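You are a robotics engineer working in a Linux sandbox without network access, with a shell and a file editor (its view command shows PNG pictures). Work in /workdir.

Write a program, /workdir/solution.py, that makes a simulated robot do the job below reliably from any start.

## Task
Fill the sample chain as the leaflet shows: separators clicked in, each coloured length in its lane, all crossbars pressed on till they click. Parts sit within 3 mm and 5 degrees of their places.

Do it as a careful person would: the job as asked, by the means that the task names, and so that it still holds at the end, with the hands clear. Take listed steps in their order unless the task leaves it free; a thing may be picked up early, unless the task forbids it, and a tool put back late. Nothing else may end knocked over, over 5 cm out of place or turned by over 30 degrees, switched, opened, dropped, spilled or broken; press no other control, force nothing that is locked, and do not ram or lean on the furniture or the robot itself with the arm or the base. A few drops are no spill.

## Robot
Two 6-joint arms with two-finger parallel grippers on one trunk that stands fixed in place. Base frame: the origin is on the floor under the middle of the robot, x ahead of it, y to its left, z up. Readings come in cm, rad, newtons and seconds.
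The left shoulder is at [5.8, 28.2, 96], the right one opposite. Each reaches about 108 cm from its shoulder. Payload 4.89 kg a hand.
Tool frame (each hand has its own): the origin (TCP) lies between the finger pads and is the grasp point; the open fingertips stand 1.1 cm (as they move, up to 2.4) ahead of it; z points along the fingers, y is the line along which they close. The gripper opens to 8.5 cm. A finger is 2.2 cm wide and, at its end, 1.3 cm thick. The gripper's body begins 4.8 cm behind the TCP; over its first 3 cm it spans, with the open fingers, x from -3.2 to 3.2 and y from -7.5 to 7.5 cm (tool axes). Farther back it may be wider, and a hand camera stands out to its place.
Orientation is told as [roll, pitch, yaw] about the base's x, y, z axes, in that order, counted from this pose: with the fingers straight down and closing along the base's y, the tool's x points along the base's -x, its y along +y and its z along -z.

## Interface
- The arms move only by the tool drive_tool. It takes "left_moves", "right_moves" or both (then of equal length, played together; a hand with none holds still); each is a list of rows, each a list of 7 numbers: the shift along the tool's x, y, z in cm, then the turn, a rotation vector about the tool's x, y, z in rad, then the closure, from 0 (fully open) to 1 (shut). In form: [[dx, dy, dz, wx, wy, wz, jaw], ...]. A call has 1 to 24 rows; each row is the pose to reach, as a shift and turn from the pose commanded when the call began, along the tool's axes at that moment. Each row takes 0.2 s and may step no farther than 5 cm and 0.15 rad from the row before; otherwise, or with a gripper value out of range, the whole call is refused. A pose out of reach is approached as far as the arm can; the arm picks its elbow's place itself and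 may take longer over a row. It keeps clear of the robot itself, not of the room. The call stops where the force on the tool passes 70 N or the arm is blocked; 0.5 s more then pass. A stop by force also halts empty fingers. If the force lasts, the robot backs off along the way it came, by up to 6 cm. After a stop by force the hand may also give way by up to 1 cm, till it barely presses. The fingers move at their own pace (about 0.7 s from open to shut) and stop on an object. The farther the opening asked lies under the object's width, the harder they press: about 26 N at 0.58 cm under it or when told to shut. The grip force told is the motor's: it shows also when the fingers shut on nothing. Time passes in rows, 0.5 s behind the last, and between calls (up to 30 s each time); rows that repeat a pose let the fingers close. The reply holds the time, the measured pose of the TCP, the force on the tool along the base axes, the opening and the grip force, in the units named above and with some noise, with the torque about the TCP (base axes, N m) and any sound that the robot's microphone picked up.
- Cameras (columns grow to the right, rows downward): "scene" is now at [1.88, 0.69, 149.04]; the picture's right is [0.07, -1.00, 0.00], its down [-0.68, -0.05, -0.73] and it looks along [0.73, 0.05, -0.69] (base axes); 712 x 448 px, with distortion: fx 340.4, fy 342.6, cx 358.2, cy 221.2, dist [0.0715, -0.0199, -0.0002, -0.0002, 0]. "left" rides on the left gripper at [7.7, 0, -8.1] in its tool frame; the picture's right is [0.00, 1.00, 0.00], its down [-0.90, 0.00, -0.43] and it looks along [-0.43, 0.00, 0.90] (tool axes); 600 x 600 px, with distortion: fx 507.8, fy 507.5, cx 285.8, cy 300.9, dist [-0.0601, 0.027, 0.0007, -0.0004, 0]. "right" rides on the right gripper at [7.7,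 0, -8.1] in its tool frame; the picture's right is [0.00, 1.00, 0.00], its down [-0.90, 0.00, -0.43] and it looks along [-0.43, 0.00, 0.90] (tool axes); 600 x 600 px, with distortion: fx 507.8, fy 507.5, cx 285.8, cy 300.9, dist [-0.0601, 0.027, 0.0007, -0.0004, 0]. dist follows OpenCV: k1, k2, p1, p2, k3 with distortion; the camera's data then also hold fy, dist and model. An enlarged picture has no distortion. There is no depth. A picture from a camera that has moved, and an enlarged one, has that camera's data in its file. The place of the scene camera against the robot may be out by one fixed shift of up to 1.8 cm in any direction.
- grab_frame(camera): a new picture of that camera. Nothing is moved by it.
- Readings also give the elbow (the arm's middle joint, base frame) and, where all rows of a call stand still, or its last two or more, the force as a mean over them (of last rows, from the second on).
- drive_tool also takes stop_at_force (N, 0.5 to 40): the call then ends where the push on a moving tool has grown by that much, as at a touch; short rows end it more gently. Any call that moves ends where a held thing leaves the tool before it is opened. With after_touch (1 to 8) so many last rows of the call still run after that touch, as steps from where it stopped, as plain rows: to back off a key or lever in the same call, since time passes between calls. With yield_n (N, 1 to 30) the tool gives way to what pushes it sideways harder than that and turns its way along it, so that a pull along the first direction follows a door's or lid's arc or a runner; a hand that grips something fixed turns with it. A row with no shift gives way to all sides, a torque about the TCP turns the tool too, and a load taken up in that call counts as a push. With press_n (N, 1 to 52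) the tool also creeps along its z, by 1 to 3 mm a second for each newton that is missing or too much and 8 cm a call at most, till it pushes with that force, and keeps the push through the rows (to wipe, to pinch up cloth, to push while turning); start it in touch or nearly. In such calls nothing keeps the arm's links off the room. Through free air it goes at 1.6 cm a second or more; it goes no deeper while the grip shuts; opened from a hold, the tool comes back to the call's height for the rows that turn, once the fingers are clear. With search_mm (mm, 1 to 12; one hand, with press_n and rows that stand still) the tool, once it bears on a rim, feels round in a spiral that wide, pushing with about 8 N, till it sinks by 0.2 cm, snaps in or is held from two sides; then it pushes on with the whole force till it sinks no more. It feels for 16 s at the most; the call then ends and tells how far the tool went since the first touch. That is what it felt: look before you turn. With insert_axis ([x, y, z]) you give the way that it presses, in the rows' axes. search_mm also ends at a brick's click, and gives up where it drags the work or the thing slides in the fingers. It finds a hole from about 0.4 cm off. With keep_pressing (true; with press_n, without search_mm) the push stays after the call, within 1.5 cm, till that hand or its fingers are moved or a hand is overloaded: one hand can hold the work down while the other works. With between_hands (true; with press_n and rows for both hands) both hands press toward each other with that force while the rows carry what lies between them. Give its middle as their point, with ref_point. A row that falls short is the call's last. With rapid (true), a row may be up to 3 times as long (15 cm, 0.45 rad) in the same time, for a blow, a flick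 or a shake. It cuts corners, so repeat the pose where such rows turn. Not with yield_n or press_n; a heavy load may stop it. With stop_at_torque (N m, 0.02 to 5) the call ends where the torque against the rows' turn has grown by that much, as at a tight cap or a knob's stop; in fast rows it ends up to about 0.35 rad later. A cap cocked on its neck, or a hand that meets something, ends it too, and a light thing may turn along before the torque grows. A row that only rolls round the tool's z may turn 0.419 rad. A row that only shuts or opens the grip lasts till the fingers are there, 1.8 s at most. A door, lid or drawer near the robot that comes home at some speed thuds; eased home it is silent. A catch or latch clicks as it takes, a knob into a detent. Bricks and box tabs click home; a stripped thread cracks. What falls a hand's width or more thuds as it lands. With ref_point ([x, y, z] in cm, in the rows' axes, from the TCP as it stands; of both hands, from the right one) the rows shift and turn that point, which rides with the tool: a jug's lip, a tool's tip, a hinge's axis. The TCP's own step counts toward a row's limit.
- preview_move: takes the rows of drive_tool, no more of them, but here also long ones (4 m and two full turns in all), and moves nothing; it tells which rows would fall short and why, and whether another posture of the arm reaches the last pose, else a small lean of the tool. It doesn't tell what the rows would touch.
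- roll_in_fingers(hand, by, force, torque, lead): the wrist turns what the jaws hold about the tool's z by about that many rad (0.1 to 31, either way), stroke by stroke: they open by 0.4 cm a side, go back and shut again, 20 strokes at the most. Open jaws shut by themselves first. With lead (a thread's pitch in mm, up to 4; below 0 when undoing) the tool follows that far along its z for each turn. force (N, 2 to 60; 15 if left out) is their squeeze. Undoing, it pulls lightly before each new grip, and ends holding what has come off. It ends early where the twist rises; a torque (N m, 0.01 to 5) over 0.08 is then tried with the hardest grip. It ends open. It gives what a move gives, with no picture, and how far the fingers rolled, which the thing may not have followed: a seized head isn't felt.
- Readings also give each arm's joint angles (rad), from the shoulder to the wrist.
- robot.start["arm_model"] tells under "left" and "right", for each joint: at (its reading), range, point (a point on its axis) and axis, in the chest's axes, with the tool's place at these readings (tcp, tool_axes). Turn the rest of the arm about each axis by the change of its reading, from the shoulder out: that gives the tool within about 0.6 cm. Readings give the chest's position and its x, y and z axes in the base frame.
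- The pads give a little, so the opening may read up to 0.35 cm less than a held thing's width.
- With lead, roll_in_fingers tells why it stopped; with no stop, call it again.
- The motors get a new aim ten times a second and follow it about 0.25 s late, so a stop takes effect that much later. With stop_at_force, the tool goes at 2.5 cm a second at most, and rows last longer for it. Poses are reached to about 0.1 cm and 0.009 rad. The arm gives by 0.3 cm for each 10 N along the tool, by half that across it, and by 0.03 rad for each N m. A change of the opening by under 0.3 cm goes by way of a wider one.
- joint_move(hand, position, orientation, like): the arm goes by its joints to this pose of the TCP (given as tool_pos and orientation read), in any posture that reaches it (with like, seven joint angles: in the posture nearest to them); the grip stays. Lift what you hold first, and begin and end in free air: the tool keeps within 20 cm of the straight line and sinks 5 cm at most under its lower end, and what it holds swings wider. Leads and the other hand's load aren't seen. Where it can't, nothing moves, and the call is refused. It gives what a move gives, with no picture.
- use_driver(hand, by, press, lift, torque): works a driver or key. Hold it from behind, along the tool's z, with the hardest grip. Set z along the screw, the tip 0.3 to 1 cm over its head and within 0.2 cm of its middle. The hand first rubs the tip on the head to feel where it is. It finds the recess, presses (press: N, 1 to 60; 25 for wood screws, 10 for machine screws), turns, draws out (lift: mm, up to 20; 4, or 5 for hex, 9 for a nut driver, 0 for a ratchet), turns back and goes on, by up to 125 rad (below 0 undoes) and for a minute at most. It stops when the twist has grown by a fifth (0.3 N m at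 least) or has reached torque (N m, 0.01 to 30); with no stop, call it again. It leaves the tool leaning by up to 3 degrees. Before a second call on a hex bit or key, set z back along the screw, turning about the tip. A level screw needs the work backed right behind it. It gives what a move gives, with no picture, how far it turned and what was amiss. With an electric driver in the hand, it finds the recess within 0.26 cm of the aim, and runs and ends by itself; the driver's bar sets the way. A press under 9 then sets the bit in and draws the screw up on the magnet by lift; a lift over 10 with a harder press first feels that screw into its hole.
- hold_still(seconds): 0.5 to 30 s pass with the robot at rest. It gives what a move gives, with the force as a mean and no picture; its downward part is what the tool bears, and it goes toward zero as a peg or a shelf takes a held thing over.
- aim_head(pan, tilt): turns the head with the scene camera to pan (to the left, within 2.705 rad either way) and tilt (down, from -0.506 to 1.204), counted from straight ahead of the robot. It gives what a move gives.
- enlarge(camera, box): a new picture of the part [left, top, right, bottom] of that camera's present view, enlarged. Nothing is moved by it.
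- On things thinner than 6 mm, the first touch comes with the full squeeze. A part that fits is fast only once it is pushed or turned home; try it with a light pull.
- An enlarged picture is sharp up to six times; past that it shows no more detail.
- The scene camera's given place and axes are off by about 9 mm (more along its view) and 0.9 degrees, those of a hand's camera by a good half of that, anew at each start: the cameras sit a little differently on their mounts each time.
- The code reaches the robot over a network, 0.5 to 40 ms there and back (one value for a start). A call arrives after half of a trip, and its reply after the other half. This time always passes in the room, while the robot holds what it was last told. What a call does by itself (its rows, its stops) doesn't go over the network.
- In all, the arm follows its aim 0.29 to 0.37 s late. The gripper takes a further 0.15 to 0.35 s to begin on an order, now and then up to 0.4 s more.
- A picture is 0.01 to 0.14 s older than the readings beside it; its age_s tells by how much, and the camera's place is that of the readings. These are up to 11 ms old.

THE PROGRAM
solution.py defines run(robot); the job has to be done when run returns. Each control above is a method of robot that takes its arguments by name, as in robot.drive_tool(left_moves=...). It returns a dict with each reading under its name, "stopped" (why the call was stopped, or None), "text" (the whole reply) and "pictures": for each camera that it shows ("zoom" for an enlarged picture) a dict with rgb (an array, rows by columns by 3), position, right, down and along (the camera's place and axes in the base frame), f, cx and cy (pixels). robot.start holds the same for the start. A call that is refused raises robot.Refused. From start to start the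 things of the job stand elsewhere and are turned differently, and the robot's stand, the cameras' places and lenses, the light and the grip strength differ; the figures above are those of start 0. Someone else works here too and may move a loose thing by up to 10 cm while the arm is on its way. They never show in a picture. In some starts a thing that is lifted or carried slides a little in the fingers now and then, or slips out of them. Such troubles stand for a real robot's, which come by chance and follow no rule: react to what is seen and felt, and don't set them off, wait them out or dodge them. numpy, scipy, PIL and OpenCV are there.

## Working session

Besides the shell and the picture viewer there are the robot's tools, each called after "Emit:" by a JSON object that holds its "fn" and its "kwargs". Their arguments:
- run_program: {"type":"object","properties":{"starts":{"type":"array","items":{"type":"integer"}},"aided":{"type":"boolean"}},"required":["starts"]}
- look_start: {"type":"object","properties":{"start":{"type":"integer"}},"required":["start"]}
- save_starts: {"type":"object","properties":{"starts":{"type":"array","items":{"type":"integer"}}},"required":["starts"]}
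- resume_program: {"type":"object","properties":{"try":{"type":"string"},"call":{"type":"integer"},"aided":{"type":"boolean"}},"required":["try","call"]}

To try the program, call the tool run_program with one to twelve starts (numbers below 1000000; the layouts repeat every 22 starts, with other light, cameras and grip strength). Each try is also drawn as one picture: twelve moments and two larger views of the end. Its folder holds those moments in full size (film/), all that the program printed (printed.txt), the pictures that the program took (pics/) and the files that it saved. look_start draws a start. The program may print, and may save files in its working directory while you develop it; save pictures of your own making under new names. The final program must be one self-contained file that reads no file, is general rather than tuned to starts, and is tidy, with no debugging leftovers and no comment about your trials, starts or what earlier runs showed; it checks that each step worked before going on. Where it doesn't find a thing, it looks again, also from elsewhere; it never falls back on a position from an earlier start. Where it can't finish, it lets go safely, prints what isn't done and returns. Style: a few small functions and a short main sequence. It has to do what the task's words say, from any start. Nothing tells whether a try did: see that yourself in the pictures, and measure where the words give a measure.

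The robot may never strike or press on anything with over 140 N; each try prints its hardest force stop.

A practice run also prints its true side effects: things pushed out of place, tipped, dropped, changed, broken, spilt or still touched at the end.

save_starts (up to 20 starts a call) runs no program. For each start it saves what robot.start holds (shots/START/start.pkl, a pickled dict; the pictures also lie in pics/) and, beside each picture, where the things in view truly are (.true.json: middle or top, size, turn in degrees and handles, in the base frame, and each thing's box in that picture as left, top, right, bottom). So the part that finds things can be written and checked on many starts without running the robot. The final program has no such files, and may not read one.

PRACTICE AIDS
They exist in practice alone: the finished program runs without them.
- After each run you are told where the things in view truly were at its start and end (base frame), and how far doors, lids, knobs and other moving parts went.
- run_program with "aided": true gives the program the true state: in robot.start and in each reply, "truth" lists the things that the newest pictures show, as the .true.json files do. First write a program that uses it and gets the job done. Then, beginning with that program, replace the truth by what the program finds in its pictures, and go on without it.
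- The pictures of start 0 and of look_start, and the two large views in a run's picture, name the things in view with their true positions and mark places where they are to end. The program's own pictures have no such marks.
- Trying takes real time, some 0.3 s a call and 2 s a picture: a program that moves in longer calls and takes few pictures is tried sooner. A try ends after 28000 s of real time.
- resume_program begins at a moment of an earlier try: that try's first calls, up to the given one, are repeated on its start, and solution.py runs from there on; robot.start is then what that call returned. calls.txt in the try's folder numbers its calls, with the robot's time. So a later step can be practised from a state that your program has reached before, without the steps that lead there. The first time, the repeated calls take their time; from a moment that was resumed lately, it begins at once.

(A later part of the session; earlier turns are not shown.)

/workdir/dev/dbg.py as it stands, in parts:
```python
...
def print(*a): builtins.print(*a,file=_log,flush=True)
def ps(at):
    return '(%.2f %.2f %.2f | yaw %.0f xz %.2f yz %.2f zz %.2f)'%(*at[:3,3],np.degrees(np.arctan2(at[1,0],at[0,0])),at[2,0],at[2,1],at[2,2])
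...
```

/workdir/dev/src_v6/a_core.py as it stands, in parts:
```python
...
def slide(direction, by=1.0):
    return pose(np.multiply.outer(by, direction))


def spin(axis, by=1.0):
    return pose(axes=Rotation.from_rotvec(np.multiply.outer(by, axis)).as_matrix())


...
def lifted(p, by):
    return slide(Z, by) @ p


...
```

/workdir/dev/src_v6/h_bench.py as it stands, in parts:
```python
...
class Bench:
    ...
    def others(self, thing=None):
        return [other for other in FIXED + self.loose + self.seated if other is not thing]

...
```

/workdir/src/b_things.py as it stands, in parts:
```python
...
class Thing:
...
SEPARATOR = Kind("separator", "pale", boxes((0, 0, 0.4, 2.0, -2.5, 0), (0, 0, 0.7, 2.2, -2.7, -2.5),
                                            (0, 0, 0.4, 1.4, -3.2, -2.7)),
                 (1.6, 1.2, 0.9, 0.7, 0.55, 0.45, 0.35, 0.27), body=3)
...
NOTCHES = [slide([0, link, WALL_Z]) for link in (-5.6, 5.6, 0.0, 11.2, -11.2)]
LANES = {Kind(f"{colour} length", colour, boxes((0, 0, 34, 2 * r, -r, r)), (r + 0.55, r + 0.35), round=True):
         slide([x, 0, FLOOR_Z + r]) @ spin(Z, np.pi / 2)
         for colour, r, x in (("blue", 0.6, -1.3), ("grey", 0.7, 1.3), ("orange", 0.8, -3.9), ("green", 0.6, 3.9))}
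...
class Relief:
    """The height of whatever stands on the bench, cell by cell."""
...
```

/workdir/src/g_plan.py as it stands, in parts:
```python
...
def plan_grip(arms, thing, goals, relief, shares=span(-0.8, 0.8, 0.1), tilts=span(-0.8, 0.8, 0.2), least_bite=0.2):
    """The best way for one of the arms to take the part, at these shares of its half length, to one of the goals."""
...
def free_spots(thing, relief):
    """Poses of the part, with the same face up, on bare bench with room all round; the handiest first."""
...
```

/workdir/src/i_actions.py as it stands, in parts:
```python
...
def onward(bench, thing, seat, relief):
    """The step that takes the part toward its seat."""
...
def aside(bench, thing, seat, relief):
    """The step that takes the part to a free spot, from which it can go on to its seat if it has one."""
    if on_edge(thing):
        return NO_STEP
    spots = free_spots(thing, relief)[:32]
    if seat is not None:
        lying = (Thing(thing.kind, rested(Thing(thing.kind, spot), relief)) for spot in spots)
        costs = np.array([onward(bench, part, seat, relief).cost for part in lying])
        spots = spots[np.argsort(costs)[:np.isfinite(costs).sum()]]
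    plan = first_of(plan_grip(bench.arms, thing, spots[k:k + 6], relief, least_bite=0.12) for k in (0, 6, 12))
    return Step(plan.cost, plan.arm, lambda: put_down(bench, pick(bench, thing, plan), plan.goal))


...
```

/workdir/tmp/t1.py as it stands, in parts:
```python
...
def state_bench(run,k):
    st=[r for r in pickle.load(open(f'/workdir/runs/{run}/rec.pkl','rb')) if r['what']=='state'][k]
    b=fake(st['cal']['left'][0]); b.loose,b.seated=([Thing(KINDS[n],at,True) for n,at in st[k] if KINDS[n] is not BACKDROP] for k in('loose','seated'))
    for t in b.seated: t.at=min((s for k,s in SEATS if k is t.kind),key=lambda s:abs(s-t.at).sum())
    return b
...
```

```bash
cd /workdir; pkill -f t1.py; grep -n "grey\|DRAG" runs/022_start48/log.txt | cut -c1-210 | head -70; python3 - <<'EOF'
__name__='x'; exec(open('/workdir/tmp/t1.py').read())
b=state_bench('022_start48',0)
for t in b.loose:
    if t.kind is not SEPARATOR: print(t.kind.name,ps(t.at))
print([a.base for a in b.arms])
EOF
```

```text
9:#45 find grey length x1
11: #55 measure r grey length sup 0.93 (27.32 -5.43 0.68 | yaw 89 xz 0.00 yz -0.00 zz 1.00) moved 2.69 3.4s
112:#325 t696 real 742 cpu 105 rss 239 ADVANCE grey length [1.3 0.  2.3] seated 7
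116:#339 t729 real 779 cpu 112 rss 239 ADVANCE grey length [1.3 0.  2.3] seated 7
118:#346 t742 real 807 cpu 117 rss 239 ADVANCE grey length [1.3 0.  2.3] seated 7
119:#346 t742 real 808 cpu 117 rss 239 ADVANCE grey length [1.3 0.  2.3] seated 8
124:#359 t771 real 834 cpu 120 rss 239 ADVANCE grey length [1.3 0.  2.3] seated 8
126:#366 t785 real 850 cpu 124 rss 239 ADVANCE grey length [1.3 0.  2.3] seated 8
127: #366 DRAG left orange length at (-3.15 8.48 5.57 | yaw 180 xz 0.00 yz 0.00 zz -1.00) by [-0.58 -0.17  0.  ]
129:#372 t801 real 860 cpu 124 rss 239 ADVANCE grey length [1.3 0.  2.3] seated 8
131:#381 t821 real 884 cpu 127 rss 239 ADVANCE grey length [1.3 0.  2.3] seated 8
132:#381 t821 real 884 cpu 127 rss 239 ADVANCE grey length [1.3 0.  2.3] seated 9
133: #381 DRAG right grey length at (27.02 -5.78 3.92 | yaw -150 xz -0.64 yz 0.00 zz -0.76) by [-3.12 -1.8   0.  ]
135:#388 t846 real 903 cpu 130 rss 239 ADVANCE grey length [1.3 0.  2.3] seated 9
136: #396 measure r grey length sup 0.93 (26.55 -6.72 0.68 | yaw 89 xz -0.00 yz 0.00 zz 1.00) moved 1.77 3.3s
137:#396 t864 real 924 cpu 136 rss 239 ADVANCE grey length [1.3 0.  2.3] seated 9
138: #396 DRAG right grey length at (25.85 -6.72 3.92 | yaw 180 xz -0.64 yz 0.00 zz -0.76) by [-1.8  -3.12  0.  ]
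140:#403 t888 real 938 cpu 138 rss 239 ADVANCE grey length [1.3 0.  2.3] seated 9
141: #411 measure r grey length sup 0.94 (26.82 -7.25 0.68 | yaw 89 xz 0.00 yz -0.00 zz 1.00) moved 2.61 4.5s
142:#411 t906 real 962 cpu 146 rss 239 ADVANCE grey length [1.3 0.  2.3] seated 9
143: #411 DRAG right grey length at (26.21 -7.90 3.92 | yaw -150 xz -0.64 yz 0.00 zz -0.76) by [-1.8  -3.12  0.  ]
145:#418 t933 real 981 cpu 150 rss 239 ADVANCE grey length [1.3 0.  2.3] seated 9
146: #426 measure r grey length sup 0.95 (25.68 -10.40 0.68 | yaw 89 xz -0.00 yz 0.00 zz 1.00) moved 0.78 4.5s
147:#426 t952 real 1007 cpu 158 rss 239 ADVANCE grey length [1.3 0.  2.3] seated 9
148: #426 DRAG right grey length at (24.99 -10.40 3.92 | yaw 180 xz -0.64 yz 0.00 zz -0.76) by [-1.4  -2.42  0.  ]
150:#432 t977 real 1022 cpu 162 rss 239 ADVANCE grey length [1.3 0.  2.3] seated 9
151: #440 measure r grey length sup 0.94 (26.50 -10.91 0.68 | yaw 86 xz -0.00 yz -0.00 zz 1.00) moved 2.42 4.8s
152:#440 t996 real 1045 cpu 170 rss 239 ADVANCE grey length [1.3 0.  2.3] seated 9
153: #440 DRAG right grey length at (25.90 -11.26 3.92 | yaw -150 xz -0.64 yz 0.00 zz -0.76) by [-1.8  -3.12  0.  ]
155:#447 t1022 real 1061 cpu 174 rss 239 ADVANCE grey length [1.3 0.  2.3] seated 9
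156: #455 measure r grey length sup 0.94 (26.12 -13.89 0.68 | yaw 83 xz 0.00 yz -0.00 zz 1.00) moved 1.10 4.3s
157:#455 t1041 real 1083 cpu 181 rss 239 ADVANCE grey length [1.3 0.  2.3] seated 9
158: #455 DRAG right grey length at (26.00 -13.78 4.00 | yaw -150 xz -0.34 yz 0.00 zz -0.94) by [-2.42 -1.4   0.  ]
160:#462 t1066 real 1099 cpu 185 rss 239 ADVANCE grey length [1.3 0.  2.3] seated 9
161: #470 measure r grey length sup 0.95 (25.88 -14.41 0.68 | yaw 83 xz 0.00 yz -0.00 zz 1.00) moved 1.75 4.3s
162:#470 t1081 real 1117 cpu 190 rss 239 ADVANCE grey length [1.3 0.  2.3] seated 9
163: #470 DRAG right grey length at (26.06 -14.90 4.00 | yaw -150 xz -0.34 yz 0.00 zz -0.94) by [-2.42 -1.4   0.  ]
165:#476 t1106 real 1136 cpu 194 rss 239 ADVANCE grey length [1.3 0.  2.3] seated 9
166: #484 measure r grey length sup 0.95 (24.78 -15.73 0.68 | yaw 85 xz -0.00 yz -0.00 zz 1.00) moved 1.01 4.9s
167:#484 t1123 real 1156 cpu 200 rss 239 ADVANCE grey length [1.3 0.  2.3] seated 9
168: #484 DRAG right grey length at (23.52 -16.45 3.53 | yaw 120 xz 0.00 yz 0.20 zz -0.98) by [-1.   -1.73  0.  ]
170:#490 t1147 real 1174 cpu 203 rss 239 ADVANCE grey length [1.3 0.  2.3] seated 9
171: #497 measure r grey length sup 0.95 (24.90 -16.06 0.68 | yaw 85 xz 0.00 yz -0.00 zz 1.00) moved 1.38 3.0s
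172:#497 t1161 real 1190 cpu 207 rss 239 ADVANCE grey length [1.3 0.  2.3] seated 9
173: #497 DRAG right grey length at (25.09 -15.95 4.00 | yaw -150 xz -0.34 yz 0.00 zz -0.94) by [-1.4  -2.42  0.  ]
175:#503 t1183 real 1208 cpu 209 rss 239 ADVANCE grey length [1.3 0.  2.3] seated 9
176: #511 measure r grey length sup 0.91 (24.34 -18.40 0.68 | yaw 85 xz -0.00 yz -0.00 zz 1.00) moved 0.74 4.0s
177:#511 t1198 real 1227 cpu 214 rss 239 ADVANCE grey length [1.3 0.  2.3] seated 9
178: #511 PICK right grey length cost 4.34 open 2.8 toolz [ 0.03  0.39 -0.92] held [-4.32  0.    4.11] -> (1.30 0.00 5.10 | yaw 90 xz 0.00 yz 0.00 zz 1.00) bite 1.25 from (24.34 -18.40 0.68 | yaw 85 xz -0.00 yz
179:  #513 pick fit grey length sup 0.89 step [ 0.22  0.02  0.    0.   -0.   -0.  ]
182:Trying again: the grey length slipped out.
184:#529 find grey length x1
186: #536 measure r grey length sup 0.90 (18.04 -14.35 2.32 | yaw 86 xz -0.02 yz 0.00 zz 1.00) moved 0.47 4.3s
196:#545 t1269 real 1293 cpu 224 rss 239 ADVANCE grey length [1.3 0.  2.3] seated 9
197: #545 PICK right grey length cost 1.07 open 2.8 toolz [ 0.2  -0.04 -0.98] held [-0.    0.    1.87] -> (1.30 0.00 3.60 | yaw 90 xz 0.00 yz 0.00 zz 1.00) bite 1.25 from (18.04 -14.35 2.32 | yaw 86 xz -0.02 yz
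198:  #550 pick fit grey length sup 0.76 step [-0.    0.07 -0.    0.    0.   -0.  ]
200:#564 t1303 real 1320 cpu 225 rss 239 ADVANCE grey length [1.3 0.  2.3] seated 9
201: #574 measure l grey length sup 0.64 (1.23 0.07 2.28 | yaw 91 xz -0.00 yz 0.00 zz 1.00) moved 0.10 4.9s
202:#574 t1326 real 1343 cpu 231 rss 239 ADVANCE grey length [1.3 0.  2.3] seated 9
blue length (21.9 2.6 2.1 | yaw 91 xz -0.00 yz 0.00 zz 1.00)
grey length (27.3 -5.4 0.7 | yaw 89 xz 0.00 yz -0.00 zz 1.00)
orange length (14.7 2.5 2.3 | yaw 91 xz 0.00 yz 0.00 zz 1.00)
green length (11.1 2.5 2.1 | yaw 91 xz 0.00 yz 0.00 zz 1.00)
stand (-1.6 33.7 0.6 | yaw 3 xz -0.00 yz 0.00 zz 1.00)
rack (16.5 2.6 0.4 | yaw 91 xz 0.00 yz -0.00 zz 1.00)
tray (6.5 -30.0 0.4 | yaw 0 xz -0.00 yz -0.00 zz 1.00)
crossbar (14.6 -23.2 1.3 | yaw 160 xz 0.00 yz -0.00 zz 1.00)
crossbar (-9.1 -30.8 1.3 | yaw 65 xz -0.00 yz 0.00 zz 1.00)
crossbar (8.4 -42.1 1.3 | yaw 59 xz -0.00 yz 0.00 zz 1.00)
crossbar (23.9 -39.4 1.3 | yaw 60 xz 0.00 yz 0.00 zz 1.00)
crossbar (-6.0 -18.6 1.8 | yaw 17 xz 0.11 yz 0.00 zz 0.99)
[array([-67.66,  36.91,  21.98]), array([-67.51, -47.09,  21.98])]
```

```bash
cd /workdir; python3 dev/mk.py; cat > tmp/t3.py <<'EOF'
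__name__='x'; exec(open('/workdir/tmp/t1.py').read()); cv2.setNumThreads(1)
b=state_bench('022_start48',0)
g=next(t for t in b.loose if t.kind.name.startswith('grey'))
b.loose=[t for t in b.loose if not (t.kind.round and t is not g)]
R=Relief(b.others(g)); seat=LANES[g.kind]
for depths in ((1.25,1.05),(1.25,1.05,0.9),(1.25,1.05,0.8)):
    g.kind.depths=depths; print(depths)
    for x,y,yaw in ((27.3,-5.4,89),(26.5,-6.7,89),(25.7,-10.4,89),(26.1,-13.9,83),(24.8,-15.7,85),(24.3,-7,89),(24.3,-10,89),(24.3,-14,89),(24.3,-18,89)):
        t=Thing(g.kind,slide([x,y,.68])@spin(Z,np.radians(yaw)))
        p=plan_grip(b.arms,t,lifted(t.at,[8])@np.eye(4),R,least_bite=.12)
        q=plan_grip(b.arms,t,free_spots(t,R)[:12],R,least_bite=.12)
        print(x,y,yaw,'onward %.1f'%onward(b,t,seat,R).cost,'up %.1f'%p.cost,(p.tool[:3,2],p.held[:3,3]) if p.arm else '','aside %.1f'%q.cost,(q.tool[:3,2],q.held[:3,3]) if q.arm else '')
EOF
OMP_NUM_THREADS=1 python3 tmp/t3.py; grep -h "measure . grey" runs/021_start15/log.txt | head -2
```

```text
1600 lines
(1.25, 1.05)
27.3 -5.4 89 onward inf up inf  aside inf 
26.5 -6.7 89 onward inf up inf  aside inf 
25.7 -10.4 89 onward inf up inf  aside inf 
26.1 -13.9 83 onward inf up inf  aside 8.6 (array([ 0.05,  0.39, -0.92]), array([-10.77,   0.  ,   6.84]))
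24.8 -15.7 85 onward inf up 7.9 (array([ 0.03,  0.39, -0.92]), array([-10.77,   0.  ,   6.84])) aside 8.5 (array([ 0.03,  0.39, -0.92]), array([-10.77,   0.  ,   6.84]))
24.3 -7 89 onward inf up inf  aside inf 
24.3 -10 89 onward inf up inf  aside inf 
24.3 -14 89 onward inf up inf  aside inf 
24.3 -18 89 onward inf up inf  aside 8.7 (array([ 0.01,  0.39, -0.92]), array([-10.77,   0.  ,   6.84]))
(1.25, 1.05, 0.9)
27.3 -5.4 89 onward inf up inf  aside inf 
26.5 -6.7 89 onward inf up inf  aside inf 
25.7 -10.4 89 onward inf up inf  aside inf 
26.1 -13.9 83 onward inf up inf  aside 8.6 (array([ 0.05,  0.39, -0.92]), array([-10.77,   0.  ,   6.84]))
24.8 -15.7 85 onward inf up 7.9 (array([ 0.03,  0.39, -0.92]), array([-10.77,   0.  ,   6.84])) aside 8.5 (array([ 0.03,  0.39, -0.92]), array([-10.77,   0.  ,   6.84]))
24.3 -7 89 onward inf up inf  aside inf 
24.3 -10 89 onward inf up inf  aside inf 
24.3 -14 89 onward inf up inf  aside inf 
24.3 -18 89 onward inf up inf  aside 8.7 (array([ 0.01,  0.39, -0.92]), array([-10.77,   0.  ,   6.84]))
(1.25, 1.05, 0.8)
27.3 -5.4 89 onward inf up inf  aside 10.7 (array([ 0.19,  0.39, -0.9 ]), array([-11.87,   0.  ,   7.79]))
26.5 -6.7 89 onward inf up inf  aside 9.3 (array([ 0.19,  0.39, -0.9 ]), array([-10.49,   0.  ,   7.21]))
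25.7 -10.4 89 onward 3.0 up inf  aside 9.1 (array([ 0.19,  0.39, -0.9 ]), array([-10.49,   0.  ,   7.21]))
26.1 -13.9 83 onward 2.2 up inf  aside 8.6 (array([ 0.05,  0.39, -0.92]), array([-10.77,   0.  ,   6.84]))
24.8 -15.7 85 onward 1.8 up 7.9 (array([ 0.03,  0.39, -0.92]), array([-10.77,   0.  ,   6.84])) aside 8.5 (array([ 0.03,  0.39, -0.92]), array([-10.77,   0.  ,   6.84]))
24.3 -7 89 onward 3.5 up inf  aside 9.0 (array([ 0.19,  0.39, -0.9 ]), array([-10.49,   0.  ,   7.21]))
24.3 -10 89 onward 2.3 up inf  aside 8.9 (array([ 0.19,  0.39, -0.9 ]), array([-10.49,   0.  ,   7.21]))
24.3 -14 89 onward 1.9 up inf  aside 8.9 (array([ 0.19,  0.39, -0.9 ]), array([-10.49,   0.  ,   7.21]))
24.3 -18 89 onward 1.5 up inf  aside 8.7 (array([ 0.01,  0.39, -0.92]), array([-10.77,   0.  ,   6.84]))
 #52 measure l grey length sup 0.00 (-7.71 -1.39 -0.65 | yaw 90 xz -0.01 yz 0.00 zz 1.00) moved 3.77 2.7s T:err [-35.89 -13.47  -1.35] yaw -91.0 tilt 0
 #59 measure l grey length sup 0.33 (28.04 2.44 0.68 | yaw 90 xz -0.00 yz -0.00 zz 1.00) moved 8.19 2.8s T:err [-0.14 -9.65 -0.02] yaw -91.0 tilt 0
```

```bash
cd /workdir; sed -i 's/(r + 0.55, r + 0.35), round=True/(r + 0.55, r + 0.35, r + 0.1), round=True/' src/b_things.py; sed -i 's/free_spots(thing, relief)\[:32\]/free_spots(thing, relief)[:24]/' src/i_actions.py; (OMP_NUM_THREADS=1 timeout 250 python3 tmp/t1.py 022_start48 022_start47 022_start49 > tmp/o1.txt 2>&1 &) ; OMP_NUM_THREADS=1 timeout 250 python3 tmp/t1.py 022_start51 022_start20 022_start21 022_start44 > tmp/o2.txt 2>&1; cat tmp/o1.txt tmp/o2.txt | grep -v "PICK.*separator\|PICK.*crossbar" | cut -c1-200; grep -n "grey" runs/021_start15/log.txt | cut -c1-200 | head
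```

```text
== 022_start48
  PICK left blue length (21.9 2.6 2.1 | yaw 91 xz -0.00 yz 0.00 zz 1.00) cost 1.17 open 2.6 toolz [ 0.39  0.01 -0.92] held [ 0.   -0.    1.87] -> (-1.3 0.0 2.9 | yaw 90 xz 0.00 yz 0.00 zz 1.00)
     10.9s
  PICK left green length (11.1 2.5 2.1 | yaw 91 xz 0.00 yz 0.00 zz 1.00) cost 2.67 open 2.1 toolz [-0.  0. -1.] held [ 0.   -0.    1.87] -> (3.9 0.0 5.9 | yaw 90 xz 0.00 yz 0.00 zz 1.00)
     10.6s
  PICK left orange length (14.7 2.5 2.3 | yaw 91 xz 0.00 yz 0.00 zz 1.00) cost 2.32 open 3.0 toolz [ 0.2   0.01 -0.98] held [0.   0.   1.87] -> (-3.9 0.0 5.8 | yaw 90 xz 0.00 yz 0.00 zz 1.00)
     5.9s
  DRAG right grey length (27.3 -5.4 0.7 | yaw 89 xz 0.00 yz -0.00 zz 1.00) tool (27.0 -5.8 3.9 | yaw -150 xz -0.64 yz 0.00 zz -0.76) by [-3.12 -1.8   0.  ]
     14.6s
  PICK right grey length (24.2 -7.2 0.7 | yaw 89 xz 0.00 yz 0.00 zz 1.00) cost 3.98 open 2.8 toolz [ 0.2   0.2  -0.96] held [-4.69  0.    3.49] -> (1.3 0.0 4.5 | yaw 90 xz 0.00 yz 0.00 zz 1.00)
DONE
total 55s rss 167
== 022_start47
  PICK left grey length (21.6 10.0 2.1 | yaw 81 xz 0.00 yz 0.00 zz 1.00) cost 2.40 open 1.9 toolz [ 0.39 -0.06 -0.92] held [ 0.   -0.    1.87] -> (1.3 0.0 3.0 | yaw 90 xz 0.00 yz 0.00 zz 1.00)
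     7.8s
  PICK left blue length (25.2 9.5 2.0 | yaw 81 xz 0.00 yz 0.00 zz 1.00) cost 2.65 open 2.6 toolz [ 0.35 -0.25 -0.9 ] held [0.11 0.   2.06] -> (-1.3 0.0 3.8 | yaw 90 xz 0.00 yz 0.00 zz 1.00)
     7.3s
  PICK left green length (14.5 11.1 2.0 | yaw 81 xz 0.00 yz 0.00 zz 1.00) cost 3.01 open 2.1 toolz [ 0.2  -0.03 -0.98] held [ 0.   -0.    1.87] -> (3.9 0.0 5.9 | yaw 90 xz 0.00 yz 0.00 zz 1.00)
     6.0s
  PICK left orange length (18.0 10.6 2.2 | yaw 81 xz -0.00 yz 0.00 zz 1.00) cost 2.69 open 3.0 toolz [ 0.2  -0.03 -0.98] held [0.   0.   1.87] -> (-3.9 0.0 5.8 | yaw 90 xz 0.00 yz 0.00 zz 1.00)
     3.4s
  DRAG right crossbar (27.3 -15.4 1.3 | yaw 93 xz 0.00 yz -0.00 zz 1.00) tool (26.7 -15.8 3.8 | yaw -150 xz -0.64 yz 0.00 zz -0.76) by [-3.12 -1.8   0.  ]
     7.7s
  DRAG right crossbar (24.2 -17.2 1.3 | yaw 93 xz 0.00 yz -0.00 zz 1.00) tool (23.6 -17.6 3.8 | yaw -150 xz -0.64 yz 0.00 zz -0.76) by [-3.12 -1.8   0.  ]
     7.0s
DONE
total 51s rss 167
== 022_start49
     2.1s
  PICK right grey length (21.6 -0.2 2.2 | yaw 87 xz 0.00 yz 0.00 zz 1.00) cost 1.63 open 2.3 toolz [ 0.2   0.19 -0.96] held [-0.87  0.    2.26] -> (1.3 0.0 3.0 | yaw 90 xz 0.00 yz 0.00 zz 1.00)
     10.4s
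  PICK right blue length (25.2 -0.4 2.0 | yaw 87 xz 0.00 yz 0.00 zz 1.00) cost 2.14 open 2.6 toolz [ 0.39  0.18 -0.9 ] held [-0.87  0.    2.26] -> (-1.3 0.0 3.8 | yaw 90 xz 0.00 yz 0.00 zz 1.00)
     8.8s
  PICK right green length (14.4 0.1 2.0 | yaw 87 xz -0.00 yz 0.00 zz 1.00) cost 2.88 open 2.1 toolz [ 0.2  -0.01 -0.98] held [-0.    0.    1.87] -> (3.9 0.0 5.9 | yaw 90 xz 0.00 yz 0.00 zz 1.00)
     6.3s
  PICK right orange length (18.1 2.6 2.2 | yaw 87 xz -0.00 yz 0.00 zz 1.00) cost 2.54 open 3.0 toolz [ 0.2   0.19 -0.96] held [0.11 0.   2.05] -> (-3.9 0.0 5.8 | yaw 90 xz 0.00 yz 0.00 zz 1.00)
     4.4s
DONE
total 42s rss 167
== 022_start51
  PICK left grey length (22.9 -1.3 2.2 | yaw 89 xz 0.01 yz 0.00 zz 1.00) cost 1.46 open 2.3 toolz [ 0.2   0.   -0.98] held [-1.   -0.    1.87] -> (1.3 0.0 3.0 | yaw 90 xz 0.00 yz 0.00 zz 1.00)
     10.1s
  PICK left blue length (26.5 -1.4 2.1 | yaw 89 xz 0.00 yz 0.00 zz 1.00) cost 1.93 open 2.6 toolz [ 0.39 -0.   -0.92] held [-1.   -0.    1.87] -> (-1.3 0.0 3.8 | yaw 90 xz 0.00 yz 0.00 zz 1.00)
     8.4s
  PICK left green length (15.7 -1.3 2.0 | yaw 89 xz 0.00 yz 0.00 zz 1.00) cost 2.73 open 2.1 toolz [ 0.  0. -1.] held [-1.   -0.    1.87] -> (3.9 0.0 5.9 | yaw 90 xz 0.00 yz 0.00 zz 1.00)
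     8.2s
  PICK left orange length (19.3 -1.3 2.2 | yaw 89 xz 0.00 yz 0.00 zz 1.00) cost 2.33 open 3.0 toolz [ 0.2   0.   -0.98] held [0.   0.   1.87] -> (-3.9 0.0 5.8 | yaw 90 xz 0.00 yz 0.00 zz 1.00)
     3.5s
DONE
total 41s rss 150
== 022_start20
  PICK right grey length (21.0 6.7 2.1 | yaw 86 xz 0.00 yz 0.00 zz 1.00) cost 1.51 open 2.3 toolz [ 0.2  -0.01 -0.98] held [-1.    0.    2.07] -> (1.3 0.0 2.7 | yaw 90 xz 0.00 yz 0.00 zz 1.00)
     10.6s
  PICK right blue length (24.6 6.5 2.0 | yaw 86 xz 0.00 yz 0.00 zz 1.00) cost 1.96 open 2.6 toolz [ 0.39 -0.03 -0.92] held [-1.    0.    1.87] -> (-1.3 0.0 3.8 | yaw 90 xz 0.00 yz 0.00 zz 1.00)
     9.9s
  PICK right orange length (17.5 7.0 2.2 | yaw 86 xz -0.00 yz 0.00 zz 1.00) cost 2.74 open 2.5 toolz [ 0.2  -0.02 -0.98] held [-0.    0.    1.87] -> (-3.9 0.0 5.8 | yaw 90 xz 0.00 yz 0.00 zz 1.00)
     8.9s
  PICK right green length (13.9 7.2 2.1 | yaw 86 xz -0.00 yz 0.00 zz 1.00) cost 2.40 open 2.6 toolz [-0. -0. -1.] held [-1.    0.    1.87] -> (3.9 0.0 5.9 | yaw 90 xz 0.00 yz 0.00 zz 1.00)
     5.2s
     2.1s
  DRAG right crossbar (-9.5 -5.6 1.3 | yaw 90 xz -0.00 yz 0.00 zz 1.00) tool (-9.5 -5.6 3.7 | yaw 180 xz 0.00 yz 0.00 zz -1.00) by [-3.12  1.8   0.  ]
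     15.7s
DONE
total 65s rss 150
== 022_start21
  PICK right grey length (21.7 -0.8 2.1 | yaw 85 xz 0.00 yz 0.00 zz 1.00) cost 1.61 open 2.3 toolz [ 0.21  0.18 -0.96] held [-0.87  0.    2.26] -> (1.3 0.0 3.0 | yaw 90 xz 0.00 yz 0.00 zz 1.00)
     9.7s
  PICK right blue length (25.3 -1.1 2.0 | yaw 85 xz 0.00 yz 0.00 zz 1.00) cost 2.10 open 2.6 toolz [ 0.4   0.16 -0.9 ] held [-0.87  0.    2.26] -> (-1.3 0.0 3.8 | yaw 90 xz 0.00 yz 0.00 zz 1.00)
     10.8s
  PICK right orange length (18.1 -0.4 2.2 | yaw 85 xz -0.00 yz 0.00 zz 1.00) cost 2.82 open 2.5 toolz [ 0.2  -0.02 -0.98] held [-1.    0.    1.87] -> (-3.9 0.0 5.8 | yaw 90 xz 0.00 yz 0.00 zz 1.00)
     6.1s
  PICK right green length (14.5 -0.1 2.0 | yaw 85 xz -0.00 yz 0.00 zz 1.00) cost 2.49 open 2.6 toolz [ 0.2  -0.02 -0.98] held [-0.    0.    1.87] -> (3.9 0.0 5.9 | yaw 90 xz 0.00 yz 0.00 zz 1.00)
     5.5s
DONE
total 43s rss 150
== 022_start44
  PICK left green length (13.1 -1.5 2.2 | yaw 99 xz 0.01 yz 0.00 zz 1.00) cost 3.00 open 2.6 toolz [ 0.22 -0.16 -0.96] held [0.23 0.   2.49] -> (3.9 0.0 5.3 | yaw 90 xz 0.00 yz 0.00 zz 1.00)
     6.4s
  PICK left orange length (14.6 10.5 2.4 | yaw 101 xz -0.00 yz 0.00 zz 1.00) cost 2.85 open 3.0 toolz [ 0.23 -0.16 -0.96] held [-1.76 -0.    2.89] -> (-3.9 0.0 5.2 | yaw 90 xz 0.00 yz 0.00 zz 1.00)
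     3.2s
  PICK left grey length (20.2 -0.4 2.3 | yaw 99 xz 0.01 yz 0.00 zz 1.00) cost 2.01 open 2.8 toolz [ 0.41 -0.13 -0.9 ] held [-0.87 -0.    2.26] -> (1.3 0.0 3.6 | yaw 90 xz 0.00 yz 0.00 zz 1.00)
  PICK left blue length (23.7 0.3 2.2 | yaw 99 xz 0.00 yz 0.00 zz 1.00) cost 2.84 open 2.6 toolz [ 0.41 -0.13 -0.9 ] held [-2.83 -0.    2.66] -> (-1.3 0.0 3.8 | yaw 90 xz 0.00 yz 0.00 zz 1.00)
DONE
total 21s rss 153
9:#45 find grey length x1
11: #52 measure l grey length sup 0.00 (-7.71 -1.39 -0.65 | yaw 90 xz -0.01 yz 0.00 zz 1.00) moved 3.77 2.7s T:err [-35.89 -13.47  -1.35] yaw -91.0 tilt 0
13: #59 measure l grey length sup 0.33 (28.04 2.44 0.68 | yaw 90 xz -0.00 yz -0.00 zz 1.00) moved 8.19 2.8s T:err [-0.14 -9.65 -0.02] yaw -91.0 tilt 0
15: #65 measure l grey length sup 0.85 (28.18 12.05 0.68 | yaw 89 xz -0.00 yz -0.00 zz 1.00) moved 2.41 4.1s T:err [ 0.   -0.03 -0.02] yaw -91.0 tilt 0
```

```bash
cd /workdir; python3 dev/mk.py; rm -rf dev/src_v7; cp -r src dev/src_v7; df -h /workdir | tail -1; free -m | head -2
```

```text
1600 lines
/dev/vda        252G  5.4G   76G   7% /
               total        used        free      shared  buff/cache   available
Mem:            3987         380        3395          13         448        3607
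```

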